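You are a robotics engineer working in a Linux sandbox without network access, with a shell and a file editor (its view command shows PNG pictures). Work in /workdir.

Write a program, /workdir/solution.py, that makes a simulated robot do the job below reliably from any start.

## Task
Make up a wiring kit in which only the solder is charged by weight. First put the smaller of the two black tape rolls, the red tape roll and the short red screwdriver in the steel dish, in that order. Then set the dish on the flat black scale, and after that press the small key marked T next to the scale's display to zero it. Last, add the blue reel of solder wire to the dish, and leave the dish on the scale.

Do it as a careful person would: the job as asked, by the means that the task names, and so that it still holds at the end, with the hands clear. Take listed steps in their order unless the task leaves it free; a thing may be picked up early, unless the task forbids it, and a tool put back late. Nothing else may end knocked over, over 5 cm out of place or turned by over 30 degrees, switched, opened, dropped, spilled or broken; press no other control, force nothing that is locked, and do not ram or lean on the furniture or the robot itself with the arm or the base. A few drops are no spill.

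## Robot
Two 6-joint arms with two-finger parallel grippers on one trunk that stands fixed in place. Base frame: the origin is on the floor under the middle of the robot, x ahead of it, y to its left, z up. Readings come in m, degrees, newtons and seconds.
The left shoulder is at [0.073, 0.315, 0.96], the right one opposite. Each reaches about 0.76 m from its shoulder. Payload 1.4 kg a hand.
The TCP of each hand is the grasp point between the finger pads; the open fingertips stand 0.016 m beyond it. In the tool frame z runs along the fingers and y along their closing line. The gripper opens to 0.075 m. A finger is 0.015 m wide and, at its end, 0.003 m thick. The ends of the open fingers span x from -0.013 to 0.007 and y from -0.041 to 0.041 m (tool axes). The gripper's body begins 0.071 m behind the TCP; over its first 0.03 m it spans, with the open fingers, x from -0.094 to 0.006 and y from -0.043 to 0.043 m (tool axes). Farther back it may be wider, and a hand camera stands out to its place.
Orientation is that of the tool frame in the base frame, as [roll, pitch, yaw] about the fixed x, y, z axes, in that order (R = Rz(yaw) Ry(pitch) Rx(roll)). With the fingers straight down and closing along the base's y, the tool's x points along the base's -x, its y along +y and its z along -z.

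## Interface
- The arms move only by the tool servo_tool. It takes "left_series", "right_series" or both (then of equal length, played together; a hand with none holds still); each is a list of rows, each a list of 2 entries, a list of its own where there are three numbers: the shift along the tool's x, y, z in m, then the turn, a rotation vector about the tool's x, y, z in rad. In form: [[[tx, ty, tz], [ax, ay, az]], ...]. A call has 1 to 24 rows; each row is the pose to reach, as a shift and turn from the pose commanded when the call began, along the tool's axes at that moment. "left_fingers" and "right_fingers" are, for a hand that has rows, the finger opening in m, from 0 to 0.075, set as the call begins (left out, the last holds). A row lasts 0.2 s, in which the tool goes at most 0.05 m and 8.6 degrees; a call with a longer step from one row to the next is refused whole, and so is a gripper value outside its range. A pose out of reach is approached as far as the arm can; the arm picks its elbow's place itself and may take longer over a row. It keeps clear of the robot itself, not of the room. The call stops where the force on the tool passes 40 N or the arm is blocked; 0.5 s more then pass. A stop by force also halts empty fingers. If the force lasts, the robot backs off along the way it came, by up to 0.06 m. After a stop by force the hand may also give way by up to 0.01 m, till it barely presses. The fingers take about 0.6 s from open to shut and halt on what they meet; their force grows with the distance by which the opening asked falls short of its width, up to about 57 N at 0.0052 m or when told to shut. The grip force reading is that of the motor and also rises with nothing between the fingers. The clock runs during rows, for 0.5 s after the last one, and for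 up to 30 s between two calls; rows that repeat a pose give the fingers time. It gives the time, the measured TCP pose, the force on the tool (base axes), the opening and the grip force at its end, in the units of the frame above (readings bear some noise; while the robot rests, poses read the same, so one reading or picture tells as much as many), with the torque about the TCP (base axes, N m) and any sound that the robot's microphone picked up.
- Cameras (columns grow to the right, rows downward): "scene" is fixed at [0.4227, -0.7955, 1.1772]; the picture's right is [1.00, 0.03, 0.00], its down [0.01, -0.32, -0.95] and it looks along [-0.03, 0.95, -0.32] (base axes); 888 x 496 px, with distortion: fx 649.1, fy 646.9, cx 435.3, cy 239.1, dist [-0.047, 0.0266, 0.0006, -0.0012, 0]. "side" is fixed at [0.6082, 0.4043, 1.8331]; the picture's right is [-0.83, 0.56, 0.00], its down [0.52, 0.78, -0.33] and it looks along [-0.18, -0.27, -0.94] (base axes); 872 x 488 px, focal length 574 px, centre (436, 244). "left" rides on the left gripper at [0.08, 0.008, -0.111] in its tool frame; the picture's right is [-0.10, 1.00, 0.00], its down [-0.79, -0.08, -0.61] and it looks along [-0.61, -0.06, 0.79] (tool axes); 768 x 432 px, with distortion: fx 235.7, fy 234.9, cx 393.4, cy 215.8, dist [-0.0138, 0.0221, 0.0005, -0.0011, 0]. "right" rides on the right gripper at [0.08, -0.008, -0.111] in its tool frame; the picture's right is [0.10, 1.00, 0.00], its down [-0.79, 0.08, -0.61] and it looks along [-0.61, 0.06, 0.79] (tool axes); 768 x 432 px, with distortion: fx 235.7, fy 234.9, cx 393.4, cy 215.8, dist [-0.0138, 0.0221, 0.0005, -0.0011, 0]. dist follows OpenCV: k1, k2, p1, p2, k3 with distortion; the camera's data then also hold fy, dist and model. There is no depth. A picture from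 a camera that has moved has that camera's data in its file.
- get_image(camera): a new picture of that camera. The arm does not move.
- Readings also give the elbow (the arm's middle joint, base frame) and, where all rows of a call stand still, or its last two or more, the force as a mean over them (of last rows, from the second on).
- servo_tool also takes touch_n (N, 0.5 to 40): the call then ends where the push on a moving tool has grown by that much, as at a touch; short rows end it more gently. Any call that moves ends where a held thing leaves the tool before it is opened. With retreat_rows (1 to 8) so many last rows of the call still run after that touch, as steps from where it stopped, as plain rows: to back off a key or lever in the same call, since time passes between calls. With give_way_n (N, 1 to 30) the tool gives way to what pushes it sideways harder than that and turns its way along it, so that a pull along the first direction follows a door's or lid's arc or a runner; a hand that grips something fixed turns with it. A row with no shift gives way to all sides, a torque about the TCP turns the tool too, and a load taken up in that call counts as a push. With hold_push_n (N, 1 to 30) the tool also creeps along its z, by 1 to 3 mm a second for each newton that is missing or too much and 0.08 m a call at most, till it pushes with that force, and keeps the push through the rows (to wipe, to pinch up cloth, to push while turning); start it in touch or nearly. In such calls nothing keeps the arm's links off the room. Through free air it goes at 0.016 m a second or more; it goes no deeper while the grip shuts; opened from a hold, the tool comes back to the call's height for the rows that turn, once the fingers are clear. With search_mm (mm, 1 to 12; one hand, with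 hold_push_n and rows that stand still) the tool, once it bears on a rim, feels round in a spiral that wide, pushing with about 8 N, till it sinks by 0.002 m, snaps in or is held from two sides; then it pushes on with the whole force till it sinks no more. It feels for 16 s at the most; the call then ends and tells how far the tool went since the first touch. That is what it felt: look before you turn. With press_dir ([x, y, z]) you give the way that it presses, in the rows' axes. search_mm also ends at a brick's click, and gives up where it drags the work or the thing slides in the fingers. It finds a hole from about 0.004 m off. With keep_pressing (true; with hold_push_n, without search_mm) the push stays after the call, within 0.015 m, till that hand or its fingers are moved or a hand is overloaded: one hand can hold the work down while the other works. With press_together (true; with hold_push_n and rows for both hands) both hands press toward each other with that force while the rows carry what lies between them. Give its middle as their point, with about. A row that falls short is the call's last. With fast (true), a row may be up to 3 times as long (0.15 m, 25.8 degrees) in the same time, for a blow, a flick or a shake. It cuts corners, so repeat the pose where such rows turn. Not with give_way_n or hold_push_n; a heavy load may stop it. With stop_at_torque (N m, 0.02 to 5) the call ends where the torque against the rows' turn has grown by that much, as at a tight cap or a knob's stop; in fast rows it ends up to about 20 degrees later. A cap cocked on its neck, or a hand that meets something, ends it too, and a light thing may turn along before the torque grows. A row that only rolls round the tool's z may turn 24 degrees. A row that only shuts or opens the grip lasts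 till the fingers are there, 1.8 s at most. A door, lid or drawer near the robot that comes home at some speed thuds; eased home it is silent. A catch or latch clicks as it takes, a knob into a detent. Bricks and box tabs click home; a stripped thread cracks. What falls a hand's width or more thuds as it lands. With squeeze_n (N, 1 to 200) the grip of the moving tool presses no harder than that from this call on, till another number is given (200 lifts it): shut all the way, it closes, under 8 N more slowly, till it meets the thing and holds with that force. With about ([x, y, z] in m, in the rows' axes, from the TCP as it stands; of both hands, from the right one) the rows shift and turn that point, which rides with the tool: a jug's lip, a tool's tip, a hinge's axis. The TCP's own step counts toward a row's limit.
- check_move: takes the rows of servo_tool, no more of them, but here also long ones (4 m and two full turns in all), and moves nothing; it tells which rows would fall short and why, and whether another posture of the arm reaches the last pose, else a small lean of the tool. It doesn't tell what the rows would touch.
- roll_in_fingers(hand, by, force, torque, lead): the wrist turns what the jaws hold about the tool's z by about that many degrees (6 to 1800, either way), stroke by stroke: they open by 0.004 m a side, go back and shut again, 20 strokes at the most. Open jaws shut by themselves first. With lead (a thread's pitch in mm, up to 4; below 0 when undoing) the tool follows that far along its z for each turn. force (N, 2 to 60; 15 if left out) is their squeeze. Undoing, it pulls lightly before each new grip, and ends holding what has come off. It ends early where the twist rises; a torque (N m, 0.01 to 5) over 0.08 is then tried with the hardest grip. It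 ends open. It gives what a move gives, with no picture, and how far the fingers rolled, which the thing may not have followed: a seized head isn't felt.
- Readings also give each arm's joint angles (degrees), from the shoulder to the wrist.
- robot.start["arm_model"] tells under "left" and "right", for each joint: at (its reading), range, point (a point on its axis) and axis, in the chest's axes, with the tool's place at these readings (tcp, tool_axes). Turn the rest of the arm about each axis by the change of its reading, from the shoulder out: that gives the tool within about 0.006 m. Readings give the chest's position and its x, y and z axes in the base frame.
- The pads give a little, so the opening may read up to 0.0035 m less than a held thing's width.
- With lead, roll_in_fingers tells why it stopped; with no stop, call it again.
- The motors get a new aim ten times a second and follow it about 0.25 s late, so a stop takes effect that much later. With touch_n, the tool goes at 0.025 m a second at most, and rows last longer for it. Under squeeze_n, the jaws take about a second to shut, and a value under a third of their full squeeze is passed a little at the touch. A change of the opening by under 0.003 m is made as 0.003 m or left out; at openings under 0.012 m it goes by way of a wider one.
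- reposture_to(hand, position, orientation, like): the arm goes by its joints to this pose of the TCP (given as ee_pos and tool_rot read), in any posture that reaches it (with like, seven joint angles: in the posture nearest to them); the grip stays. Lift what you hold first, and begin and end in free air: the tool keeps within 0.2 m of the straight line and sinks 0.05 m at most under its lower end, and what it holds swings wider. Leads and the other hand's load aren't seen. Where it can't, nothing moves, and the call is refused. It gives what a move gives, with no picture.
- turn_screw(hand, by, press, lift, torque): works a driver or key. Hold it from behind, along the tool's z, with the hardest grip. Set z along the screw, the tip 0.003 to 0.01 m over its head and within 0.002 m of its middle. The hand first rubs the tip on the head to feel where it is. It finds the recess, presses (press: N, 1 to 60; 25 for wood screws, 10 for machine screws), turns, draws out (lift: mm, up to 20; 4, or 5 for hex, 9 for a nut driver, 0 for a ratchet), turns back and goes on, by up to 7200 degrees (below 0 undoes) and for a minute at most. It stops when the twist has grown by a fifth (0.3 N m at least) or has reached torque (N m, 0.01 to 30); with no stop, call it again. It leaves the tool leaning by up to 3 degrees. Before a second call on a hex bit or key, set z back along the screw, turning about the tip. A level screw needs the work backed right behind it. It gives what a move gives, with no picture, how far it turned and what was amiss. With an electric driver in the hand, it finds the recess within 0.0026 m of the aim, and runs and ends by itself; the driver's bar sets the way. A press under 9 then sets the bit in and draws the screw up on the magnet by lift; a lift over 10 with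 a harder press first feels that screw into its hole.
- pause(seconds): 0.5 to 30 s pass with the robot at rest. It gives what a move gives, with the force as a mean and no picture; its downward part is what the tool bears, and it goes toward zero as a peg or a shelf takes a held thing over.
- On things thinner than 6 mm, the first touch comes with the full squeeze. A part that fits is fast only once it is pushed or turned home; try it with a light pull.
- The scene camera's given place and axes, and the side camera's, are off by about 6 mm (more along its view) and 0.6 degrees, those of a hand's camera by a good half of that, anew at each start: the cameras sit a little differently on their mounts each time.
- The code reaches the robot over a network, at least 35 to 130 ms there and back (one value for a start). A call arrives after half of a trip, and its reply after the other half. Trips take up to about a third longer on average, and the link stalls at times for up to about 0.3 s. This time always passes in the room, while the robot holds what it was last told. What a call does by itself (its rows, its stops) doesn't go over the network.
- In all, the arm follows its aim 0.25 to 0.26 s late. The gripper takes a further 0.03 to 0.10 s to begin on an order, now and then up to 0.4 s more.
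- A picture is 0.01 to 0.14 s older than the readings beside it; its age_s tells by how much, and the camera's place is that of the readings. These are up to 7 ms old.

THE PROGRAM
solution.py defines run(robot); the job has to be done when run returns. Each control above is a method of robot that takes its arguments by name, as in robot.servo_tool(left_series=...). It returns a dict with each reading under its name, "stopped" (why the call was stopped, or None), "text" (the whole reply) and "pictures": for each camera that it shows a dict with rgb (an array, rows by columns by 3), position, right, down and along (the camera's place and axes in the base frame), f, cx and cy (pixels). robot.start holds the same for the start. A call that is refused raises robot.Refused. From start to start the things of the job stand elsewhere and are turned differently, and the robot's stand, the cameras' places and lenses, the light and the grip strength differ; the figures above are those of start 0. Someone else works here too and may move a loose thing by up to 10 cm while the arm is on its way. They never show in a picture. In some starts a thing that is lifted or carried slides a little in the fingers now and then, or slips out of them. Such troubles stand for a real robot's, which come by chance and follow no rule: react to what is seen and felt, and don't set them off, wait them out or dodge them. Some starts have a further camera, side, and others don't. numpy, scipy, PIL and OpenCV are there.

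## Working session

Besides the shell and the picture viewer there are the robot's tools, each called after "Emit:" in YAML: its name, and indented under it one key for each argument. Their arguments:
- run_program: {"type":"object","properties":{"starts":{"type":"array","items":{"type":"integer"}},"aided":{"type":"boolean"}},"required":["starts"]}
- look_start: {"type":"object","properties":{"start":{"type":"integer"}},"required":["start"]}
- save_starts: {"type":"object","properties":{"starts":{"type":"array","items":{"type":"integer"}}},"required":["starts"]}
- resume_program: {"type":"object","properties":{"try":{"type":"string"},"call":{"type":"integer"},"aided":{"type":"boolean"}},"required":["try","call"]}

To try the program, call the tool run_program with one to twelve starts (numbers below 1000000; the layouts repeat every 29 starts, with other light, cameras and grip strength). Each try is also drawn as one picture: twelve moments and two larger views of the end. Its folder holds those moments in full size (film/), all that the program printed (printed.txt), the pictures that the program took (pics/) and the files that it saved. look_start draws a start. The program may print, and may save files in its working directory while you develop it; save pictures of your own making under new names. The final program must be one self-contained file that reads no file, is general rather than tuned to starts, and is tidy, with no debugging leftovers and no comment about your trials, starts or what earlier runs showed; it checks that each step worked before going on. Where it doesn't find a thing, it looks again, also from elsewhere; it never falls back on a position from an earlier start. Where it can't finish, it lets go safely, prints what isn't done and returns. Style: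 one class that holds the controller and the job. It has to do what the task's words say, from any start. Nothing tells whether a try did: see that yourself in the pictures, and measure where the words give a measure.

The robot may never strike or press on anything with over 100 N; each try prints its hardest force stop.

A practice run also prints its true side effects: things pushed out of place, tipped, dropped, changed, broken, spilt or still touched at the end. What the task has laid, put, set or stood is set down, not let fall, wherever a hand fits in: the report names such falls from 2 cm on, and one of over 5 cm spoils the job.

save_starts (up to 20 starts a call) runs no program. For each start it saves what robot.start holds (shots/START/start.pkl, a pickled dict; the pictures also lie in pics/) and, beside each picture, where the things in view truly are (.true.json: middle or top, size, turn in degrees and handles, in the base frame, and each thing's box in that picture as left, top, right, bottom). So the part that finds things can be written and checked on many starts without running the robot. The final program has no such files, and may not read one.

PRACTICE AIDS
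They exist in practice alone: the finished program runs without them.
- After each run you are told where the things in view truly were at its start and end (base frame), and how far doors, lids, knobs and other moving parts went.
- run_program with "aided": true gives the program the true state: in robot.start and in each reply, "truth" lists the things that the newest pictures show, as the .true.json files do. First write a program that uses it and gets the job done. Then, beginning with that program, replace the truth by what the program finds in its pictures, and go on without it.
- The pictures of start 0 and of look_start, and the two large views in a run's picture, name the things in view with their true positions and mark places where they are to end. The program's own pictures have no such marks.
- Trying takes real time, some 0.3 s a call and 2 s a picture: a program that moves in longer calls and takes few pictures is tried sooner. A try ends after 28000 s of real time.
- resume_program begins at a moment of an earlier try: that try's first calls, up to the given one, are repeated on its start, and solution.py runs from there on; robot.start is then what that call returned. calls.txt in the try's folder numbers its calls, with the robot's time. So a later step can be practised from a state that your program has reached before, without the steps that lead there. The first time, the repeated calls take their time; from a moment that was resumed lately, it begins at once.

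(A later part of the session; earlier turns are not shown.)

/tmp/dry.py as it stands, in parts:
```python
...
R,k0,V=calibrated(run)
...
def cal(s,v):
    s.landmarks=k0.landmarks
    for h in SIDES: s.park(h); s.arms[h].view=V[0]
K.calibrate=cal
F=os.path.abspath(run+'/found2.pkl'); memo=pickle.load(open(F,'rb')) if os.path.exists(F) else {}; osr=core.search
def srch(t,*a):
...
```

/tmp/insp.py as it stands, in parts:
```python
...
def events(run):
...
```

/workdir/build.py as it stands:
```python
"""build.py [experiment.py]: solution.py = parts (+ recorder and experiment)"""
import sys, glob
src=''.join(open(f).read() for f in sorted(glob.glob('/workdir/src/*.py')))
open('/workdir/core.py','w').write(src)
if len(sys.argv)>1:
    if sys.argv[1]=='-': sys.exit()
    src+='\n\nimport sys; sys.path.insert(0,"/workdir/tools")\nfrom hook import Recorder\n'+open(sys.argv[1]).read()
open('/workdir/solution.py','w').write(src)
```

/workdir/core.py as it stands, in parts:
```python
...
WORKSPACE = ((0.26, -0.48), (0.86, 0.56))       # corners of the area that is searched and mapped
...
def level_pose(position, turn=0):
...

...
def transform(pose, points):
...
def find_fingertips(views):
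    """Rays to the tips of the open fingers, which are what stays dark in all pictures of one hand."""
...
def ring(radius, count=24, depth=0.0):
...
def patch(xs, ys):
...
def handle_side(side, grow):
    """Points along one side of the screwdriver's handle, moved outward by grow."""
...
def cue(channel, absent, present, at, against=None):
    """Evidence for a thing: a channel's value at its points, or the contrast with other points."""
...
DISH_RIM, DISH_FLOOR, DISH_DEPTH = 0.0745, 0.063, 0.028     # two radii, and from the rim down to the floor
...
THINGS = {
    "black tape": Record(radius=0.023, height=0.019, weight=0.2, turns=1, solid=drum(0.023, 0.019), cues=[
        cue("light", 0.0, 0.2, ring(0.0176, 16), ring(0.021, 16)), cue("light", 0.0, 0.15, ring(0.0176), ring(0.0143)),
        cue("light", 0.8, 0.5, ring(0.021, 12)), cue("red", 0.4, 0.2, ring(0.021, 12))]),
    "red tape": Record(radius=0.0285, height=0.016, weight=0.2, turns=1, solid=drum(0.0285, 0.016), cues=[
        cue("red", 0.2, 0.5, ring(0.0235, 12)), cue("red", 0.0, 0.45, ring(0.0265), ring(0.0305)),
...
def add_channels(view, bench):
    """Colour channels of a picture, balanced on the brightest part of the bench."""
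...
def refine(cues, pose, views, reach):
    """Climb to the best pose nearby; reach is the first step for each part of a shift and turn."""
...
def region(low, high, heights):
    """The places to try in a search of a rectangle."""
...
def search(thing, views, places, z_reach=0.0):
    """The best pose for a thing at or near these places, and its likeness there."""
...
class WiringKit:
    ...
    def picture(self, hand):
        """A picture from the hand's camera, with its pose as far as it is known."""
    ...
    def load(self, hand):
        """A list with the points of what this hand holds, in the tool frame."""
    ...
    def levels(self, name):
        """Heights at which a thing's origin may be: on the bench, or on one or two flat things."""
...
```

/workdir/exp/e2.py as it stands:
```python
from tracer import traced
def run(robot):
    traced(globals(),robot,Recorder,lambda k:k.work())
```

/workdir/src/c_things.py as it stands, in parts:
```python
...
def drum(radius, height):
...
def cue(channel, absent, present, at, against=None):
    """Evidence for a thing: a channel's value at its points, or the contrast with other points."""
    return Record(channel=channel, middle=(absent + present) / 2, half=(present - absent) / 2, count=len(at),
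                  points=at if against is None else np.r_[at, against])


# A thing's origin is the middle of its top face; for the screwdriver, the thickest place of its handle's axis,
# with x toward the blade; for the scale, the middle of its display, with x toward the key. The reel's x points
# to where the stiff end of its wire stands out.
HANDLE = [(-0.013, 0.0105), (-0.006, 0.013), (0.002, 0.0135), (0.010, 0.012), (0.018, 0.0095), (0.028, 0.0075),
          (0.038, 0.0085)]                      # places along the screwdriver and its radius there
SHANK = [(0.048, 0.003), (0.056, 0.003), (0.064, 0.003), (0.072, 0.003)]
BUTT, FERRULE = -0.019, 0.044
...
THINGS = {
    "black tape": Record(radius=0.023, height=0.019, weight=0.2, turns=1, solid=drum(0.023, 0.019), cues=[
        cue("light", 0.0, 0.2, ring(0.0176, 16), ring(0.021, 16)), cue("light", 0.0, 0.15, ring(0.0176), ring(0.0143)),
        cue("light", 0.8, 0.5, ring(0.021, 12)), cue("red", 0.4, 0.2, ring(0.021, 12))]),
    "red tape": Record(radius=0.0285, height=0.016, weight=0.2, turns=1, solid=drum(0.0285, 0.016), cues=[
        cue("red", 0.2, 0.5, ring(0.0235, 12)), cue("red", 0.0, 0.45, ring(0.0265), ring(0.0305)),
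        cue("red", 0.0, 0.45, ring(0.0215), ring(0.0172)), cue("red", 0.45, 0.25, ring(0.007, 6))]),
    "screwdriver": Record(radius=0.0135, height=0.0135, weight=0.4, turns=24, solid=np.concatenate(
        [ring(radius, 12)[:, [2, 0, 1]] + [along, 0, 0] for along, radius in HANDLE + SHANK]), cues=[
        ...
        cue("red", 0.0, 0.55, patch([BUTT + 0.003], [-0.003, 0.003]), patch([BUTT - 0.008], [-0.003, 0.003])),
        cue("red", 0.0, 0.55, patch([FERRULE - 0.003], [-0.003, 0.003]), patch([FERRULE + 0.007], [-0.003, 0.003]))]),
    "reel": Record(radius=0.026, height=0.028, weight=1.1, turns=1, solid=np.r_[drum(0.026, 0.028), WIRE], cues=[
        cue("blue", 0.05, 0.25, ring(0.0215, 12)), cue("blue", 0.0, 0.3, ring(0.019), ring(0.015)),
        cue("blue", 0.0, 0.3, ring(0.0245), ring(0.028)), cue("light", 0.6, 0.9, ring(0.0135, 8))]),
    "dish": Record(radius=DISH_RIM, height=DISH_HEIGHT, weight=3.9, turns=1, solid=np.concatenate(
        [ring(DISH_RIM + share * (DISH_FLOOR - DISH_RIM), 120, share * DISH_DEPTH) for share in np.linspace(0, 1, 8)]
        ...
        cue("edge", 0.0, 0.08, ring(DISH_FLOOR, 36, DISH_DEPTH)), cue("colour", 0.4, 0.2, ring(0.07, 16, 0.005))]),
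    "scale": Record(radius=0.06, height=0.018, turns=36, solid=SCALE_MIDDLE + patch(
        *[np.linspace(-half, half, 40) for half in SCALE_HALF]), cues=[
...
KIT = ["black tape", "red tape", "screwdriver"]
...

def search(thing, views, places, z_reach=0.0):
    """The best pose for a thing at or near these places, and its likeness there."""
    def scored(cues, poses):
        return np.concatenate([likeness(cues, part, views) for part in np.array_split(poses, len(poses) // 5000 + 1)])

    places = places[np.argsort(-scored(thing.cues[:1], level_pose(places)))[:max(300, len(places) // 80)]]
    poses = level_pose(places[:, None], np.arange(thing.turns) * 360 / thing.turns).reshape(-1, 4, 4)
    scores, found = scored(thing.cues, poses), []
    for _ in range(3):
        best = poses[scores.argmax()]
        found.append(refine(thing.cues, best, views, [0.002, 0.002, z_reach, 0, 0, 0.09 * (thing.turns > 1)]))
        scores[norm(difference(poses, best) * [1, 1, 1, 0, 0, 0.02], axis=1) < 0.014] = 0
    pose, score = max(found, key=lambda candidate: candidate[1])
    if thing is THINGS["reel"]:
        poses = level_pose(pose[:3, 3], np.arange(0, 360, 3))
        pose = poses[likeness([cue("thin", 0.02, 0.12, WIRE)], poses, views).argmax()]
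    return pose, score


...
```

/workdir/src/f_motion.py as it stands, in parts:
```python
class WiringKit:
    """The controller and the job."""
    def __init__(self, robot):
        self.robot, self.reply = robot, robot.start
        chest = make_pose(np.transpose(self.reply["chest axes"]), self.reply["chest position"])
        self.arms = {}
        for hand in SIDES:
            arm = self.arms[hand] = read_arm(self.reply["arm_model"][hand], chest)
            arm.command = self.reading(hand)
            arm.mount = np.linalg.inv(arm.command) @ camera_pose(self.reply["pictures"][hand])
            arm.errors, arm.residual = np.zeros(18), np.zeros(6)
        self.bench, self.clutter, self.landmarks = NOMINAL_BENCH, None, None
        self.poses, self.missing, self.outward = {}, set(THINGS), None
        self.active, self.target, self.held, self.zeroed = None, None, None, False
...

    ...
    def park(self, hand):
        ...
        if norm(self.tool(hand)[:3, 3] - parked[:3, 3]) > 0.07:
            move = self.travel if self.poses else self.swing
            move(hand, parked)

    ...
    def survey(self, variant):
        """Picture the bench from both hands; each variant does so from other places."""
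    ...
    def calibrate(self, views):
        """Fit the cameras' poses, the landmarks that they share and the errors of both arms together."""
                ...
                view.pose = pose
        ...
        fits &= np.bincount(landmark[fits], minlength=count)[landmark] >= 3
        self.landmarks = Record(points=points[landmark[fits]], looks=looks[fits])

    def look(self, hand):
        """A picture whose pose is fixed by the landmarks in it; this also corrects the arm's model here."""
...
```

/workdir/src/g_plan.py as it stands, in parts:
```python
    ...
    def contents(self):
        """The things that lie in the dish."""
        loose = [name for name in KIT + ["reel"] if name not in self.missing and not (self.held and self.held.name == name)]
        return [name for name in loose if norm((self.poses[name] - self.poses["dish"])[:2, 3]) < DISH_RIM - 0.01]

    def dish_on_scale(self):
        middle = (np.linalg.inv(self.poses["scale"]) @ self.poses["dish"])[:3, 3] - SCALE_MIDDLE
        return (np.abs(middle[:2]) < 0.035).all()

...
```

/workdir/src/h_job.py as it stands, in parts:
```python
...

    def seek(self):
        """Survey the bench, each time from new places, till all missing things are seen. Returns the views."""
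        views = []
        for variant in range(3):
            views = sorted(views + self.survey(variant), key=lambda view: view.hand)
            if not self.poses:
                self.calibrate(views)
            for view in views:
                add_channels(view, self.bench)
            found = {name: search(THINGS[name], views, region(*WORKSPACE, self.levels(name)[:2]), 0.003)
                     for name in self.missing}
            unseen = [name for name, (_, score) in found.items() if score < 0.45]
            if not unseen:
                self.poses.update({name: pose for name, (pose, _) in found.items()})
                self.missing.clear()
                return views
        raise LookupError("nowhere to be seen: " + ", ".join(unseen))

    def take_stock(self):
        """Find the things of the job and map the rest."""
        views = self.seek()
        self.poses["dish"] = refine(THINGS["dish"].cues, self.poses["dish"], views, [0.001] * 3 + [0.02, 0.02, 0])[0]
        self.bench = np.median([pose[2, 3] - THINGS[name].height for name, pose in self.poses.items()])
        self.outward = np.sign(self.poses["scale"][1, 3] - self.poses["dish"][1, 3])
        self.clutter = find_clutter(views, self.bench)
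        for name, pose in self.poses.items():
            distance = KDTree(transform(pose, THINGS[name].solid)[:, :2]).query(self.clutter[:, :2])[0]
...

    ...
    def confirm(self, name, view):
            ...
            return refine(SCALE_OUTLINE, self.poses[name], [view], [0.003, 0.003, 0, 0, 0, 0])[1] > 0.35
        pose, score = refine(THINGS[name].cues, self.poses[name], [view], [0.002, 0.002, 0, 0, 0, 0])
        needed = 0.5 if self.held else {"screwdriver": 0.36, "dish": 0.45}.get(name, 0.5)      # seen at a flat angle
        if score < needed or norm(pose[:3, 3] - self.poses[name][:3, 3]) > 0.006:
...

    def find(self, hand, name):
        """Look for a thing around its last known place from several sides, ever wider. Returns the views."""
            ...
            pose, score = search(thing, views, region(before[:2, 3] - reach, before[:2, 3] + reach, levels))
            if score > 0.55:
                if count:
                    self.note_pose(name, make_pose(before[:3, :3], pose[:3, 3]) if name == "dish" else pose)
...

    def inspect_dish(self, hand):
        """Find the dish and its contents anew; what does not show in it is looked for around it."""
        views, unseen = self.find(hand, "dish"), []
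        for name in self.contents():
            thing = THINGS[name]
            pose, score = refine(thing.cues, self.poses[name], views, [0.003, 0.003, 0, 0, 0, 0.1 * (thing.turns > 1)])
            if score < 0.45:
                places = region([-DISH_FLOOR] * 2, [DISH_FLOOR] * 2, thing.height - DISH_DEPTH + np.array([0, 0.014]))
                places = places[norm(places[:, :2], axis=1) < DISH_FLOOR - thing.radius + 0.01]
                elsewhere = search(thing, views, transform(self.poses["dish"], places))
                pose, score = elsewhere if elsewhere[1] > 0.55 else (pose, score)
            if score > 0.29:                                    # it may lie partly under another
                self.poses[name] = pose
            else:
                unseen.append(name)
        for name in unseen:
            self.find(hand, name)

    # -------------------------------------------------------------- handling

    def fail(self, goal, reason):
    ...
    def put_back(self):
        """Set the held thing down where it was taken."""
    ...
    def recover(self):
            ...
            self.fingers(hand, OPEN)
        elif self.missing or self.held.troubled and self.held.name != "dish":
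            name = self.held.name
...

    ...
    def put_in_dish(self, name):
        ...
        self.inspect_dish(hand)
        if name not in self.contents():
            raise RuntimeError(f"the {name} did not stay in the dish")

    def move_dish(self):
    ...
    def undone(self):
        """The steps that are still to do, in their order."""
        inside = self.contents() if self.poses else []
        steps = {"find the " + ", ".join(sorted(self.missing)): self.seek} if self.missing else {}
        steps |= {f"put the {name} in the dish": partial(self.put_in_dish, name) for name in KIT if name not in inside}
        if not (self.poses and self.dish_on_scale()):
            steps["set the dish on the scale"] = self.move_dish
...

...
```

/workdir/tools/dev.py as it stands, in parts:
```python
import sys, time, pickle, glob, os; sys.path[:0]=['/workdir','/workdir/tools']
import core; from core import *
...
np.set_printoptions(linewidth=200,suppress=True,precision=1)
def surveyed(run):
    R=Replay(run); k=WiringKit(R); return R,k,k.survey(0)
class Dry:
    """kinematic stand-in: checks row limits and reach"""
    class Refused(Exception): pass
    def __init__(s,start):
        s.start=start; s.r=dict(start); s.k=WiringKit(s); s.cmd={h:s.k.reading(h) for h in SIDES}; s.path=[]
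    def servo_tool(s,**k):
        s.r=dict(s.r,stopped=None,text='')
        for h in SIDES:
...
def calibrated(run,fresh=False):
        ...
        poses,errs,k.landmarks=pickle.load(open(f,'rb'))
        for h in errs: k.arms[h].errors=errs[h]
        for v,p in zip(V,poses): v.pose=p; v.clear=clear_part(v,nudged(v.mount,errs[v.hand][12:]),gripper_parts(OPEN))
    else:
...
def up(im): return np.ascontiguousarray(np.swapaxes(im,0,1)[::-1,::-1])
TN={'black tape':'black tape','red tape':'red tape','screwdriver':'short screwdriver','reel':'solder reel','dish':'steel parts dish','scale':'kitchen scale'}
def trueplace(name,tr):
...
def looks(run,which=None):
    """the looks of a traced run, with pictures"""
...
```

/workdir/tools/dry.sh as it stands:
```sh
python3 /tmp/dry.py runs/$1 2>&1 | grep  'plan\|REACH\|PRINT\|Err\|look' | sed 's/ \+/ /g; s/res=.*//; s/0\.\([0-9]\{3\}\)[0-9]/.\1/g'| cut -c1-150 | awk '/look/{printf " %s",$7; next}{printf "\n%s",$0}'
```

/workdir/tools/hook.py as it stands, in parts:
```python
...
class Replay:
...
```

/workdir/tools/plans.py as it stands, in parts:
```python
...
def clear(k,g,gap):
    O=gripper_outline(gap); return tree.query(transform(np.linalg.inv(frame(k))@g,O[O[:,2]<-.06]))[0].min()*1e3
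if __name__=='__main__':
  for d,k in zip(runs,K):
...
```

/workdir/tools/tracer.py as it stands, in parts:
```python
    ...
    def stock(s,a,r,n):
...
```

View /workdir/view/a.png

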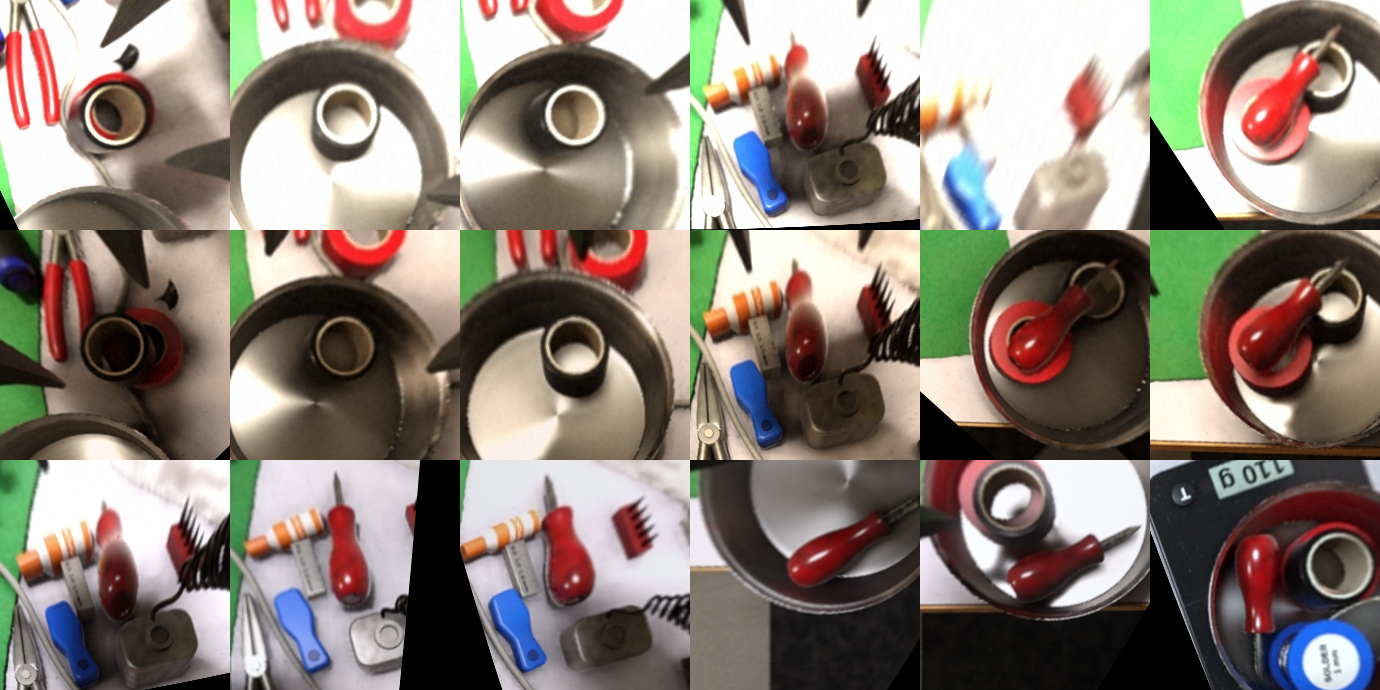

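```bash
cd /workdir && cat > /tmp/var.py <<'EOF'
import sys; sys.path[:0]=['/workdir/tools']
from dev import *
from multiprocessing import Pool
import copy
cv2.setNumThreads(1)
E=pickle.load(open('/workdir/events.pkl','rb'))
B=THINGS['black tape']; S=THINGS['screwdriver']
def T(t,c): t=copy.copy(t); t.cues=c; return t
def sect(ch,a,b,r1,r2,n,cnt=24): return [cue(ch,a,b,p,q) for p,q in zip(np.split(ring(r1,cnt),n),np.split(ring(r2,cnt),n))]
VAR={'black tape':{
 'A':B,
 'B':T(B,[cue("light",0.04,0.16,ring(0.0176,16),ring(0.021,16)),cue("light",0.03,0.12,ring(0.0176),ring(0.0143))]+B.cues[2:]),
 'C':T(B,B.cues[:1]+sect("light",0.0,0.2,.0176,.021,4)+B.cues[1:]),
 'D':T(B,B.cues[:1]+sect("light",0.03,0.17,.0176,.021,4)+sect("light",0.0,0.12,.0176,.0143,2)+B.cues[2:]),
 'E':T(B,B.cues[:1]+sect("light",0.03,0.17,.0176,.021,3)+sect("light",0.02,0.1,.0176,.0143,3)+B.cues[2:3]),
 },'screwdriver':{
 'A':S,
 'B':T(S,S.cues+[cue("thin",0.02,0.12,patch(np.arange(.05,.071,.004),[0]))]),
 'C':T(S,S.cues+[cue("thin",0.02,0.12,patch(np.arange(.05,.071,.004),[0])),cue("red",0.45,0.2,patch([.052,.06,.068],[0]))]),
 'D':T(S,S.cues+[cue("red",0.2,0.5,patch([.036,.04],[-.005,.005])),cue("red",0.2,0.5,patch([.012,.018],[-.005,.005])),cue("red",0.0,0.55,handle_side(1,-.003)[4:],handle_side(1,.005)[4:]),cue("red",0.0,0.55,handle_side(-1,-.003)[4:],handle_side(-1,.005)[4:])]),
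 }}
def one(e):
    P=dict(e['poses']); V=looks(e['run'],e['idx']); d=P['dish'].copy(); d[:3,3]=e['dish'][:3]
    tr=e['truth']; td=trueplace('dish',tr)[:3]; out=[]
    for n,vs in VAR.items():
        rel=trueplace(n,tr)[:3]-td; mid=np.array(tr[TN[n]]['centre'])-td; ins=norm(mid[:2])<0.07
        cov=norm(np.array(tr['short screwdriver']['centre'])[:2]-td[:2])<.07
        for key,th in vs.items():
            places=region([-DISH_FLOOR]*2,[DISH_FLOOR]*2,th.height-DISH_DEPTH+np.array([0,0.014])); places=places[norm(places[:,:2],axis=1)<DISH_FLOOR-th.radius+0.01]
            ip,isc=search(th,V,transform(d,places))
            c=ip[:3,3]+(.028*ip[:3,0] if n=='screwdriver' else 0)
            places=region(d[:2,3]-.2,d[:2,3]+.2,e['bench']+th.height+np.array([0,.016])); places=places[norm(places[:,:2]-d[:2,3],axis=1)>DISH_RIM]
            op,osc=search(th,V,places)
            out.append((n,key,ins,cov,isc,norm((c-d[:3,3]-mid)[:2])*1e3,osc,norm((op[:3,3]-d[:3,3]-rel)[:2])*1e3))
    return out
if __name__=='__main__':
    with Pool(2) as p: O=sum(p.map(one,E),[])
    pickle.dump(O,open('/tmp/O2.pkl','wb'))
    pc=lambda a,q:(100*np.percentile(a,q)).round() if len(a) else None
    for n,vs in VAR.items():
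        for key in vs:
            X=[o for o in O if o[:2]==(n,key)]
            print(n,key,'in open',pc([o[4] for o in X if o[2] and not o[3]],[0,10,50]),'in covered',pc([o[4] for o in X if o[2] and o[3]],[0,10,50]),'wrong',sum(o[5]>8 for o in X if o[2]),'/',sum(o[2] for o in X),'absent',pc([o[4] for o in X if not o[2]],[50,90,100]),'false outside',pc([o[6] for o in X if o[7]>15],[50,90,100]))
EOF
time python3 /tmp/var.py
```

```text
black tape A in open [58. 73. 86.] in covered [58. 65. 75.] wrong 0 / 117 absent [43. 45. 45.] false outside [54. 61. 66.]
black tape B in open [56. 74. 87.] in covered [58. 66. 75.] wrong 0 / 117 absent [41. 42. 42.] false outside [53. 61. 66.]
black tape C in open [53. 74. 89.] in covered [52. 59. 72.] wrong 1 / 117 absent [37. 38. 38.] false outside [43. 52. 62.]
black tape D in open [51. 73. 89.] in covered [51. 59. 71.] wrong 1 / 117 absent [30. 30. 30.] false outside [40. 48. 59.]
black tape E in open [48. 70. 86.] in covered [45. 56. 68.] wrong 1 / 117 absent [26. 26. 26.] false outside [37. 53. 63.]
screwdriver A in open None in covered [52. 62. 66.] wrong 34 / 69 absent [11. 60. 64.] false outside [57. 63. 68.]
screwdriver B in open None in covered [48. 58. 63.] wrong 20 / 69 absent [13. 54. 58.] false outside [53. 57. 64.]
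screwdriver C in open None in covered [51. 61. 65.] wrong 20 / 69 absent [15. 57. 61.] false outside [55. 59. 65.]
screwdriver D in open None in covered [49. 61. 67.] wrong 24 / 69 absent [23. 60. 64.] false outside [56. 61. 70.]
real	4m50.739s
user	9m19.709s
sys	0m14.635s
```

```bash
cd /workdir && ls runs/*/cal.pkl | wc -l; cat > /tmp/var2.py <<'EOF'
import sys; sys.path[:0]=['/workdir/tools','/tmp']
from var import *
import re
def one(d):
    out=[]
    R,k,V=calibrated(d); b=np.percentile(k.landmarks.points[:,2],10); k.bench=b
    for v in V: add_channels(v,b)
    for n,keys in (('black tape','AD'),('screwdriver','AB')):
        for key in keys:
            th=VAR[n][key]; pl=region(*WORKSPACE,k.levels(n)[:2]); p,s=search(th,V,pl,.003)
            p2,s2=search(th,V,pl[norm(pl[:,:2]-p[:2,3],axis=1)>.05],.003)
            out.append(f'{n[:3]}{key} {s:.2f}/{s2:.2f}')
    del V
    txt=open(d+'/log.txt').read()
    for n,keys in (('black tape','AD'),('screwdriver','AB')):
        m=re.search(r'#(\d+) [^\n]*\n[^\n]*refine '+n+r'[^\n]*\n[^\n]*confirm',txt)
        v=looks(os.path.basename(d),[int(m[1])])[0]
        out.append(f'| hov {n[:3]} '+' '.join('%.2f'%refine(VAR[n][key].cues,v.poses[n],[v],[.002,.002,0,0,0,0])[1] for key in keys))
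    return os.path.basename(d)+' '+' '.join(out)
if __name__=='__main__':
    with Pool(2) as p:
        for l in p.imap(one,['runs/018_start62','runs/018_start73','runs/018_start83','runs/019_start60','runs/019_start71','runs/019_start74','runs/019_start84','runs/018_start68']): print(l,flush=True)
EOF
time python3 /tmp/var2.py
```

```text
25
018_start62 blaA 0.68/0.52 blaD 0.66/0.46 scrA 0.73/0.54 scrB 0.69/0.48 | hov bla 0.87 0.89 | hov scr 0.40 0.34
018_start73 blaA 0.66/0.54 blaD 0.72/0.43 scrA 0.76/0.46 scrB 0.71/0.42 | hov bla 0.88 0.90 | hov scr 0.49 0.45
018_start83 blaA 0.81/0.56 blaD 0.82/0.46 scrA 0.79/0.60 scrB 0.78/0.55 | hov bla 0.92 0.93 | hov scr 0.44 0.42
019_start60 blaA 0.85/0.58 blaD 0.86/0.44 scrA 0.80/0.59 scrB 0.79/0.53 | hov bla 0.94 0.95 | hov scr 0.53 0.50
019_start71 blaA 0.77/0.52 blaD 0.79/0.43 scrA 0.77/0.57 scrB 0.76/0.51 | hov bla 0.90 0.90 | hov scr 0.40 0.35multiprocessing.pool.RemoteTraceback: 
"""
Traceback (most recent call last):
  File "/tmp/var2.py", line 17, in one
    v=looks(os.path.basename(d),[int(m[1])])[0]
                                     ~^^^
TypeError: 'NoneType' object is not subscriptable
"""

The above exception was the direct cause of the following exception:

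Traceback (most recent call last):
  File "/tmp/var2.py", line 22, in <module>
    for l in p.imap(one,['runs/018_start62','runs/018_start73','runs/018_start83','runs/019_start60','runs/019_start71','runs/019_start74','runs/019_start84','runs/018_start68']): print(l,flush=True)
             ~~~~~~^^^^^^^^^^^^^^^^^^^^^^^^^^^^^^^^^^^^^^^^^^^^^^^^^^^^^^^^^^^^^^^^^^^^^^^^^^^^^^^^^^^^^^^^^^^^^^^^^^^^^^^^^^^^^^^^^^^^^^^^^^^^^^^^^^^^^^^^^^^^^^^^^^^^^^^^^^^^^^^
TypeError: 'NoneType' object is not subscriptable

real	2m1.886s
user	3m58.691s
sys	0m2.599s
```

```bash
cd /workdir && cp -r src /tmp/src_bak4 && python3 - <<'EOF'
def sub(p,*pairs):
    s=open(p).read()
    for a,b in pairs:
        assert s.count(a)==1,(p,a,s.count(a))
        s=s.replace(a,b)
    open(p,'w').write(s)
def between(p,a,b,new):
    s=open(p).read(); i=s.index(a); j=s.index(b,i); open(p,'w').write(s[:i]+new+s[j:])
sub('src/c_things.py',
('''    return Record(channel=channel, middle=(absent + present) / 2, half=(present - absent) / 2, count=len(at),
                  points=at if against is None else np.r_[at, against])
''','''    return Record(channel=channel, middle=(absent + present) / 2, half=(present - absent) / 2, count=len(at),
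                  points=at if against is None else np.r_[at, against])


def pale_ring(absent, present, radius, beside, sectors):
    """One cue for each sector of a ring that is paler than the ring beside it."""
    return [cue("light", absent, present, at, against)
            for at, against in zip(np.split(ring(radius), sectors), np.split(ring(beside), sectors))]
'''),
('''# to where the stiff end of its wire stands out.
''','''# to where the stiff end of its wire stands out. A likeness over "sure" tells a thing from all else on the bench;
# one over "faint" shows that it lies, partly covered, in the dish.
'''),
('''    "black tape": Record(radius=0.023, height=0.019, weight=0.2, turns=1, solid=drum(0.023, 0.019), cues=[
        cue("light", 0.0, 0.2, ring(0.0176, 16), ring(0.021, 16)), cue("light", 0.0, 0.15, ring(0.0176), ring(0.0143)),
''','''    "black tape": Record(radius=0.023, height=0.019, weight=0.2, turns=1, sure=0.56, faint=0.38, solid=drum(0.023, 0.019), cues=[
        cue("light", 0.0, 0.2, ring(0.0176, 16), ring(0.021, 16)),
        *pale_ring(0.03, 0.17, 0.0176, 0.021, 4), *pale_ring(0.0, 0.12, 0.0176, 0.0143, 2),
'''),
('weight=0.2, turns=1, solid=drum(0.0285','weight=0.2, turns=1, sure=0.48, faint=0.22, solid=drum(0.0285'),
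('weight=0.4, turns=24, solid','weight=0.4, turns=24, sure=0.6, faint=0.3, solid'),
('''patch([FERRULE + 0.007], [-0.003, 0.003]))]),''','''patch([FERRULE + 0.007], [-0.003, 0.003])),
        cue("thin", 0.02, 0.12, patch(np.arange(0.05, 0.071, 0.004), [0]))]),'''),
('weight=1.1, turns=1, solid','weight=1.1, turns=1, sure=0.58, faint=0.3, solid'),
('weight=3.9, turns=1, solid','weight=3.9, turns=1, sure=0.56, solid'),
('turns=36, solid','turns=36, sure=0.56, solid'),
)
sub('src/f_motion.py',
('move = self.travel if self.poses else self.swing','move = self.swing if self.clutter is None else self.travel'),
('self.poses, self.missing, self.outward = {}, set(THINGS), None','self.poses, self.missing, self.hidden, self.outward = {}, set(THINGS), set(), None'),
('''        self.landmarks = Record(points=points[landmark[fits]], looks=looks[fits])
''','''        self.landmarks = Record(points=points[landmark[fits]], looks=looks[fits])
        self.bench = np.percentile(self.landmarks.points[:, 2], 10)
'''))
between('src/g_plan.py','        loose = [name','\n    def dish_on_scale','''        loose = [name for name in KIT + ["reel"] if not (self.held and self.held.name == name)]
        return [name for name in loose if norm((self.poses[name] - self.poses["dish"])[:2, 3]) < DISH_RIM - 0.01]
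''')
between('src/h_job.py','    def seek(self):','    def take_stock','''    def seek(self):
        """Survey the bench, each time from new places, till all missing things are seen. Returns the views."""
        if self.held:
            self.put_back()
        views = []
        for variant in range(3):
            views = sorted(views + self.survey(variant), key=lambda view: view.hand)
            if self.landmarks is None:
                self.calibrate(views)
            for view in views:
                add_channels(view, self.bench)
            for name in sorted(self.missing):
                pose, score = search(THINGS[name], views, region(*WORKSPACE, self.levels(name)[:2]), 0.003)
                if score > THINGS[name].sure:
                    self.poses[name] = pose
                    self.missing.remove(name)
            if not self.missing:
                return views
        if self.clutter is None or not self.missing <= set(self.contents()):
            raise LookupError("nowhere to be seen: " + ", ".join(sorted(self.missing)))
        print("Not on the bench, so taken to lie covered or upset in the dish:", ", ".join(sorted(self.missing)))
        self.hidden |= self.missing
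        self.missing.clear()
        return views

''')
between('src/h_job.py','    def inspect_dish','    # -------------------------------------------------------------- handling','''    def inspect_dish(self, hand):
        """Find the dish anew, and in it all that it should hold."""
        views = self.find(hand, "dish")
        for name in self.contents():
            thing = THINGS[name]
            pose, score = refine(thing.cues, self.poses[name], views, [0.003, 0.003, 0, 0, 0, 0.1 * (thing.turns > 1)])
            if score < 0.45:
                places = region([-DISH_FLOOR] * 2, [DISH_FLOOR] * 2, thing.height - DISH_DEPTH + np.array([0, 0.014]))
                places = places[norm(places[:, :2], axis=1) < DISH_FLOOR - thing.radius + 0.01]
                elsewhere = search(thing, views, transform(self.poses["dish"], places))
                pose, score = elsewhere if elsewhere[1] > 0.5 else (pose, score)
            if score > thing.faint:
                self.poses[name] = pose
                self.missing.discard(name)
            elif name not in self.hidden:
                self.missing.add(name)
        if self.missing:
            raise RuntimeError("not to be seen in the dish: " + ", ".join(sorted(self.missing)))

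''')
sub('src/h_job.py',
('{"screwdriver": 0.36,','{"screwdriver": 0.3,'),
('            if score > 0.55:\n                if count:','            if score > thing.sure:\n                if count:'),
('elif self.missing or self.held.troubled and','elif self.held.troubled and'),
('''        if name not in self.contents():
            raise RuntimeError(f"the {name} did not stay in the dish")
''',''),
('inside = self.contents() if self.poses else []','inside = [] if self.clutter is None else self.contents()'),
('if not (self.poses and self.dish_on_scale()):','if self.clutter is None or not self.dish_on_scale():'),
)
EOF
python3 build.py - && python3 - <<'EOF'
import sys; sys.path[:0]=['/workdir/tools']
from dev import *
R=Replay('/workdir/runs/019_start74'); k=WiringKit(R); t=time.time(); k.take_stock(); print(time.time()-t,k.bench,{n:(p[:3,3]*1e3).round() for n,p in k.poses.items()})
EOF
```

```text
27.907747268676758 0.7465425176193753 {'black tape': array([537., 319., 783.]), 'dish': array([416., 335., 793.]), 'red tape': array([545., 305., 763.]), 'reel': array([461.,  41., 773.]), 'scale': array([ 575., -157.,  764.]), 'screwdriver': array([699., 311., 757.])}
```

```bash
cd /workdir && cat > /tmp/zp.py <<'EOF'
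import sys; sys.path[:0]=['/workdir/tools']
from dev import *
for d in sys.argv[1:]:
    R,k,V=calibrated('/workdir/runs/'+d); S=pickle.load(open(f'/workdir/runs/{d}/stock.pkl','rb'))
    b=np.percentile(k.landmarks.points[:,2],10); print(d,'p10',round(b,4),'old bench',round(S['bench'],4))
    for v in V: add_channels(v,b)
    for n,p in S['poses'].items():
        if n=='dish' and p[0,3]>.55: p=level_pose([.416,.335,.793])
        th=THINGS[n]; row=[]
        for dz in np.arange(-8,9,2)*1e-3:
            q=p.copy(); q[2,3]=b+th.height+dz+(.016 if n=='black tape' else 0)
            row.append(refine(th.cues,q,V,[.002,.002,0,0,0,.05*(th.turns>1)])[1])
        print(f'  {n:12s}',(np.array(row)*100).round())
EOF
python3 /tmp/zp.py 019_start74 019_start60 018_start83
```

```text
019_start74 p10 0.748 old bench 0.7508
  black tape   [54. 62. 70. 77. 80. 74. 65. 57. 50.]
  screwdriver  [76. 77. 77. 75. 73. 70. 67. 63. 60.]
  red tape     [53. 55. 56. 57. 57. 56. 54. 51. 48.]
  scale        [72. 75. 77. 79. 78. 75. 70. 64. 60.]
  reel         [80. 87. 90. 90. 88. 82. 75. 68. 65.]
  dish         [53. 56. 60. 64. 70. 74. 73. 68. 62.]
019_start60 p10 0.7528 old bench 0.7526
  dish         [55. 59. 62. 71. 76. 75. 70. 61. 53.]
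  black tape   [56. 64. 74. 84. 85. 77. 62. 51. 40.]
  reel         [78. 84. 88. 88. 86. 79. 72. 65. 61.]
  red tape     [55. 56. 58. 58. 59. 57. 55. 52. 49.]
  scale        [65. 69. 75. 80. 82. 82. 76. 70. 65.]
  screwdriver  [77. 78. 78. 77. 74. 70. 66. 62. 59.]
018_start83 p10 0.7633 old bench 0.7609
  black tape   [65. 73. 80. 82. 79. 68. 58. 52. 47.]
  red tape     [56. 57. 58. 57. 56. 55. 53. 50. 47.]
  screwdriver  [77. 78. 78. 77. 76. 73. 70. 66. 60.]
  reel         [85. 91. 92. 92. 89. 83. 74. 67. 63.]
  dish         [64. 72. 81. 84. 82. 74. 66. 58. 52.]
  scale        [62. 69. 74. 79. 82. 80. 75. 70. 65.]
```

```bash
cd /workdir && cat > /tmp/zp2.py <<'EOF'
import sys; sys.path[:0]=['/workdir/tools']
from dev import *
from multiprocessing import Pool
cv2.setNumThreads(1)
def one(d):
    R,k,V=calibrated(d); S=pickle.load(open(f'{d}/stock.pkl','rb'))
    b=np.percentile(k.landmarks.points[:,2],10); row=[]
    for v in V: add_channels(v,b)
    for n in ('black tape','dish','scale','reel','red tape','screwdriver'):
        p=S['poses'][n]
        if n=='dish' and p[0,3]>.55: p=level_pose([.416,.335,.793])
        th=THINGS[n]; z0=b+th.height+(.016 if n=='black tape' else 0); q=p.copy(); q[2,3]=z0
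        for _ in range(2): q=refine(th.cues,q,V,[.001,.001,.002,0,0,0])[0]
        row.append((q[2,3]-z0)*1e3)
    return os.path.basename(d),np.array(row),(S['bench']-b)*1e3
if __name__=='__main__':
    with Pool(2) as p:
        A=[]
        for n,r,o in p.imap(one,[d for d in sorted(glob.glob('/workdir/runs/01[89]_start*')) if os.path.exists(d+'/stock.pkl')]): print(n,r,round(o,1),flush=True); A.append(r)
        print(np.mean(A,0),np.std(A,0))
EOF
time python3 /tmp/zp2.py
```

```text
multiprocessing.pool.RemoteTraceback: 
"""
Traceback (most recent call last):
  File "/tmp/zp2.py", line 6, in one
    R,k,V=calibrated(d); S=pickle.load(open(f'{d}/stock.pkl','rb'))
          ~~~~~~~~~~^^^
  File "/workdir/tools/dev.py", line 25, in calibrated
    f=run+'/cal.pkl'; R=Replay(run); k=WiringKit(R); V=k.survey(0)
                        ~~~~~~^^^^^
  File "/workdir/tools/hook.py", line 36, in __init__
    s.L=load(run); s.start=s.L[0][2]; s.i=0; s.stop=stop or len(s.L)-1; s.truth={}; s.log=[0]; s._see(s.start)
        ~~~~^^^^^
  File "/workdir/tools/hook.py", line 25, in load
    L=pickle.load(open(run+'/log.pkl','rb'))
                  ~~~~^^^^^^^^^^^^^^^^^^^^^
FileNotFoundError: [Errno 2] No such file or directory: '/workdir/runs/018_start47/log.pkl'
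"""

The above exception was the direct cause of the following exception:

Traceback (most recent call last):
  File "/tmp/zp2.py", line 19, in <module>
    for n,r,o in p.imap(one,[d for d in sorted(glob.glob('/workdir/runs/01[89]_start*')) if os.path.exists(d+'/stock.pkl')]): print(n,r,round(o,1),flush=True); A.append(r)
                 ~~~~~~^^^^^^^^^^^^^^^^^^^^^^^^^^^^^^^^^^^^^^^^^^^^^^^^^^^^^^^^^^^^^^^^^^^^^^^^^^^^^^^^^^^^^^^^^^^^^^^^^^^^^
FileNotFoundError: [Errno 2] No such file or directory: '/workdir/runs/018_start47/log.pkl'

real	0m0.553s
user	0m0.642s
sys	0m0.090s
```

```bash
cd /workdir && sed -i "s#os.path.exists(d+'/stock.pkl')#os.path.exists(d+'/log.pkl')#" /tmp/zp2.py && time python3 /tmp/zp2.py
```

```text
018_start62 [-1.1  0.9 -5.5 -6.3 -2.2 -3.6] -2.5
018_start66 [-1.7 -1.6  0.2 -4.3 -1.6 -4.1] -1.6multiprocessing.pool.RemoteTraceback: 
"""
Traceback (most recent call last):
  File "/tmp/zp2.py", line 6, in one
    R,k,V=calibrated(d); S=pickle.load(open(f'{d}/stock.pkl','rb'))
          ~~~~~~~~~~^^^
  File "/workdir/tools/dev.py", line 25, in calibrated
    f=run+'/cal.pkl'; R=Replay(run); k=WiringKit(R); V=k.survey(0)
                                                       ~~~~~~~~^^^
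  File "/workdir/core.py", line 689, in survey
    self.swing(hand, tool_pose(place[:3], *place[3:]))
    ~~~~~~~~~~^^^^^^^^^^^^^^^^^^^^^^^^^^^^^^^^^^^^^^^^
  File "/workdir/core.py", line 658, in swing
    self.servo(hand, self.command_for(hand, self.arc(hand, self.tool(hand), goal)), 0.18)
    ~~~~~~~~~~^^^^^^^^^^^^^^^^^^^^^^^^^^^^^^^^^^^^^^^^^^^^^^^^^^^^^^^^^^^^^^^^^^^^^^^^^^^
  File "/workdir/core.py", line 630, in servo
    self.reply = self.robot.servo_tool(**{hand + "_series": steps.tolist()}, **options)
                 ~~~~~~~~~~~~~~~~~~~~~^^^^^^^^^^^^^^^^^^^^^^^^^^^^^^^^^^^^^^^^^^^^^^^^^
  File "/workdir/tools/hook.py", line 43, in g
    s.i+=1; s.log.append(0); n,_,r=s.L[s.i]; assert n==name,(s.i,n,name); s._see(r); return r
                                                    ^^^^^^^
AssertionError: (26, 'get_image', 'servo_tool')
"""

The above exception was the direct cause of the following exception:

Traceback (most recent call last):
  File "/tmp/zp2.py", line 19, in <module>
    for n,r,o in p.imap(one,[d for d in sorted(glob.glob('/workdir/runs/01[89]_start*')) if os.path.exists(d+'/log.pkl')]): print(n,r,round(o,1),flush=True); A.append(r)
                 ~~~~~~^^^^^^^^^^^^^^^^^^^^^^^^^^^^^^^^^^^^^^^^^^^^^^^^^^^^^^^^^^^^^^^^^^^^^^^^^^^^^^^^^^^^^^^^^^^^^^^^^^^
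AssertionError: (26, 'get_image', 'servo_tool')

real	0m4.955s
user	0m9.009s
sys	0m0.380s
```

```bash
cd /workdir && python3 - <<'EOF'
s=open('tools/dev.py').read()
s=s.replace('''def surveyed(run):
    R=Replay(run); k=WiringKit(R); return R,k,k.survey(0)
''','''def surveyed(run):
    R=Replay(run); k=WiringKit(R); V=[]
    while len(V)<19:
        n,kw,r=R.L[R.i+1]
        if n=='get_image': V.append(k.picture(kw['camera']))
        else: k.reply=getattr(R,n)()
    for h,a in k.arms.items(): a.tips=find_fingertips([v for v in V if v.hand==h])
    return R,k,V
''').replace("f=run+'/cal.pkl'; R=Replay(run); k=WiringKit(R); V=k.survey(0)","f=run+'/cal.pkl'; R,k,V=surveyed(run)").replace("for h in errs: k.arms[h].errors=errs[h]","for h in errs: k.arms[h].errors=errs[h]\n        k.bench=np.percentile(k.landmarks.points[:,2],10)")
open('tools/dev.py','w').write(s)
EOF
time python3 /tmp/zp2.py
```

```text
018_start62 [-1.1  0.9 -5.5 -6.3 -2.2 -3.6] -2.5
018_start66 [-1.7 -1.6  0.2 -4.3 -1.6 -4.1] -1.6
018_start68 [-2.5 -2.6 -1.1 -5.5 -3.4 -4.1] -2.9
018_start69 [-2.2 -2.8  0.1 -1.8 -1.9 -3.6] -1.8
018_start71 [-0.8  0.9  0.3 -2.1 -1.1 -3.6] -0.4
018_start72 [-1.3  0.9 -2.7 -4.7 -1.7 -2.5] -0.0
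018_start73 [-0.9  1.8 -2.3 -3.2 -3.9 -5.8] -0.5
018_start77 [-1.2  0.9  2.4  0.4 -1.9 -5.3] 0.7
018_start83 [-1.8 -1.9  0.6 -3.5 -3.6 -4.6] -2.4
018_start84 [-1.5 -0.5 -0.7 -3.8 -1.5 -2.2] -1.1
019_start47 [-1.   0.7  3.6 -1.5 -1.  -5. ] -0.2
019_start60 [-0.6  0.7  0.5 -2.6 -0.8 -5.8] -0.2
019_start71 [-1.4 -1.1  0.3 -2.4 -2.4 -5.5] -1.7
019_start73 [ 0.9  4.9  1.6  0.5 -1.5 -3.6] 4.0
019_start74 [-0.4  2.7 -1.5 -2.7 -1.4 -5.4] 2.8
019_start84 [-1.4  0.  -1.9 -4.5 -0.7 -1.3] -0.5
[-1.2  0.2 -0.4 -3.  -1.9 -4.1] [0.8 1.9 2.1 1.8 1.  1.3]
real	0m59.964s
user	1m51.481s
sys	0m4.659s
```

```bash
cd /workdir && cat > tools/ed.py <<'EOF'
def sub(p,*pairs):
    s=open(p).read()
    for a,b in pairs:
        assert s.count(a)==1,(p,a,s.count(a))
        s=s.replace(a,b)
    open(p,'w').write(s)
def between(p,a,b,new):
    s=open(p).read(); i=s.index(a); j=s.index(b,i); open(p,'w').write(s[:i]+new+s[j:])
EOF
python3 - <<'EOF'
import sys; sys.path[:0]=['tools']
from ed import *
sub('src/c_things.py',('places, z_reach=0.0):','places):'),('[0.002, 0.002, z_reach, 0,','[0.002, 0.002, 0, 0,'))
sub('src/f_motion.py',('np.percentile(self.landmarks.points[:, 2], 10)','np.percentile(self.landmarks.points[:, 2], 8)       # most of them lie on things'))
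sub('src/h_job.py',('self.levels(name)[:2]), 0.003)','self.levels(name)[:2]))'),
('''        self.poses["dish"] = refine(THINGS["dish"].cues, self.poses["dish"], views, [0.001] * 3 + [0.02, 0.02, 0])[0]
        self.bench = np.median([pose[2, 3] - THINGS[name].height for name, pose in self.poses.items()])
''','''        for name, tilt in (("dish", 0.02), ("scale", 0)):
            self.poses[name] = refine(THINGS[name].cues, self.poses[name], views, [0.001, 0.001, 0.002, tilt, tilt, 0])[0]
'''))
EOF
python3 build.py - && cat > /tmp/st.py <<'EOF'
import sys; sys.path[:0]=['/workdir/tools']
from dev import *
from multiprocessing import Pool
cv2.setNumThreads(1)
def one(d):
    R,k,V=calibrated(d); S=pickle.load(open(f'{d}/stock.pkl','rb')); k.bench=np.percentile(k.landmarks.points[:,2],8)
    sc={}; os_=core.search
    def srch(t,*a):
        r=os_(t,*a); sc[[n for n in THINGS if THINGS[n] is t][0]]=r[1]; return r
    core.search=srch; k.survey=lambda v:V if not v else []
    try: k.take_stock()
    finally: core.search=os_
    return os.path.basename(d)+' '+' '.join(f'{n[:3]} {sc[n]:.2f} {((k.poses[n]-S["poses"][n])[:3,3]*1e3).round().astype(int).tolist()}'.replace(', ',',') for n in THINGS)+f' tilt {np.degrees(k.poses["dish"][:2,2]).round()}'
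if __name__=='__main__':
    with Pool(2) as p:
        for l in p.imap(one,[d for d in sorted(glob.glob('/workdir/runs/01[89]_start*')) if os.path.exists(d+'/log.pkl')]+['/workdir/runs/015_start46','/workdir/runs/015_start52']): print(l,flush=True)
EOF
time python3 /tmp/st.py
```

```text
018_start62 bla 0.66 [0,0,1] red 0.53 [0,0,2] scr 0.68 [-2,0,2] ree 0.70 [-2,0,6] dis 0.65 [0,0,0] sca 0.74 [0,0,0] tilt [-1. -2.]
018_start66 bla 0.85 [-1,-1,1] red 0.57 [0,0,1] scr 0.78 [-2,0,2] ree 0.85 [-1,0,4] dis 0.76 [0,0,0] sca 0.83 [0,0,0] tilt [-0. -2.]
018_start68 bla 0.78 [-1,0,2] red 0.56 [-1,1,3] scr 0.74 [-4,0,4] ree 0.82 [-3,0,5] dis 0.67 [0,0,0] sca 0.78 [0,0,0] tilt [ 0. -2.]
018_start69 bla 0.81 [-1,0,1] red 0.56 [0,0,1] scr 0.77 [-2,0,2] ree 0.82 [0,0,1] dis 0.72 [0,0,0] sca 0.81 [0,0,0] tilt [-0. -2.]
018_start71 bla 0.79 [0,0,0] red 0.54 [0,0,0] scr 0.75 [-2,0,2] ree 0.75 [0,0,1] dis 0.72 [0,0,0] sca 0.83 [0,0,0] tilt [ 0. -2.]
018_start72 bla 0.81 [0,0,1] red 0.56 [0,0,1] scr 0.77 [0,0,0] ree 0.86 [-1,0,3] dis 0.67 [0,0,0] sca 0.74 [4,0,-3] tilt [-0. -2.]
018_start73 bla 0.72 [0,0,1] red 0.55 [0,0,1] scr 0.68 [2,0,-1] ree 0.76 [0,1,1] dis 0.61 [0,0,0] sca 0.81 [1,0,-2] tilt [ 1. -3.]
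018_start77 bla 0.80 [0,0,1] red 0.57 [0,0,1] scr 0.72 [0,0,1] ree 0.84 [0,0,-1] dis 0.75 [0,0,0] sca 0.81 [0,0,0] tilt [ 0. -2.]
018_start83 bla 0.81 [0,0,1] red 0.57 [-1,0,3] scr 0.76 [-2,0,3] ree 0.91 [-1,0,2] dis 0.80 [0,0,0] sca 0.81 [0,0,0] tilt [ 0. -2.]
018_start84 bla 0.80 [-1,0,2] red 0.55 [0,0,1] scr 0.78 [-1,0,1] ree 0.85 [-2,0,3] dis 0.74 [0,0,0] sca 0.78 [0,0,0] tilt [-0. -2.]
019_start47 bla 0.82 [0,0,0] red 0.55 [0,0,0] scr 0.72 [-1,0,1] ree 0.85 [0,0,1] dis 0.70 [0,-1,1] sca 0.70 [0,0,0] tilt [ 1. -3.]
019_start60 bla 0.86 [0,0,0] red 0.59 [0,0,0] scr 0.75 [2,0,0] ree 0.87 [-1,0,2] dis 0.73 [0,0,0] sca 0.81 [0,0,0] tilt [ 0. -2.]
019_start71 bla 0.78 [0,0,1] red 0.53 [-1,0,2] scr 0.72 [-3,0,3] ree 0.75 [0,0,1] dis 0.76 [0,0,0] sca 0.84 [0,0,0] tilt [ 0. -2.]
019_start73 bla 0.69 [0,0,-1] red 0.56 [1,-1,-4] scr 0.69 [6,0,-5] ree 0.78 [1,-2,-4] dis 0.60 [0,0,0] sca 0.80 [2,0,-2] tilt [ 1. -2.]
019_start74 bla 0.80 [0,0,0] red 0.57 [1,0,-2] scr 0.74 [3,-1,-4] ree 0.89 [1,-1,-2] dis 0.68 [-181,41,-24] sca 0.78 [4,0,-4] tilt [ 0. -3.]
019_start84 bla 0.80 [-1,0,1] red 0.55 [0,0,0] scr 0.78 [-1,0,0] ree 0.82 [-2,0,4] dis 0.73 [0,0,0] sca 0.77 [0,0,0] tilt [-0. -2.]
015_start46 bla 0.59 [-1,1,4] red 0.49 [-1,1,3] scr 0.72 [-1,0,0] ree 0.77 [0,0,1] dis 0.62 [0,0,0] sca 0.82 [0,0,0] tilt [-0.  1.]
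015_start52 bla 0.68 [0,0,1] red 0.51 [-1,0,2] scr 0.68 [-3,0,4] ree 0.84 [0,0,3] dis 0.68 [0,0,0] sca 0.86 [0,0,0] tilt [ 0. -3.]
real	3m51.325s
user	7m32.178s
sys	0m5.310s
```

```bash
cd /workdir && python3 - <<'EOF'
import sys; sys.path[:0]=['tools']
from ed import *
sub('src/h_job.py',('''                if score > THINGS[name].sure:
                    self.poses[name] = pose
''','''                leniency = 0 if name in self.poses else 0.05 * variant      # at first, each must be on the bench
                if score > THINGS[name].sure - leniency:
                    self.poses[name] = pose
'''))
s=open('tools/dry.py').read().replace("    s.landmarks=k0.landmarks\n","    s.landmarks=k0.landmarks; s.bench=k0.bench\n").replace("found2.pkl","found3.pkl"); open('tools/dry.py','w').write(s)
EOF
python3 build.py - && cp tools/dry.py /tmp/dry.py && bash tools/dry.sh 019_start74 | tail -4; python3 build.py exp/e2.py
```

```text
22s plan_press -> right (.554,-.104,.783 h105 lean0 tilt8) 0  q3=49 q3=56
22s plan_grasp reel -> right (.455,.043,.769 h-30 lean24 tilt-0) .072  q3=46
23s plan_release <(36, 4, 4)> -> right (.429,-.199,.799 h10 lean24 tilt0) .062  q3=115 q3=67 q3=66
23s PRINT The wiring kit is made up.
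```

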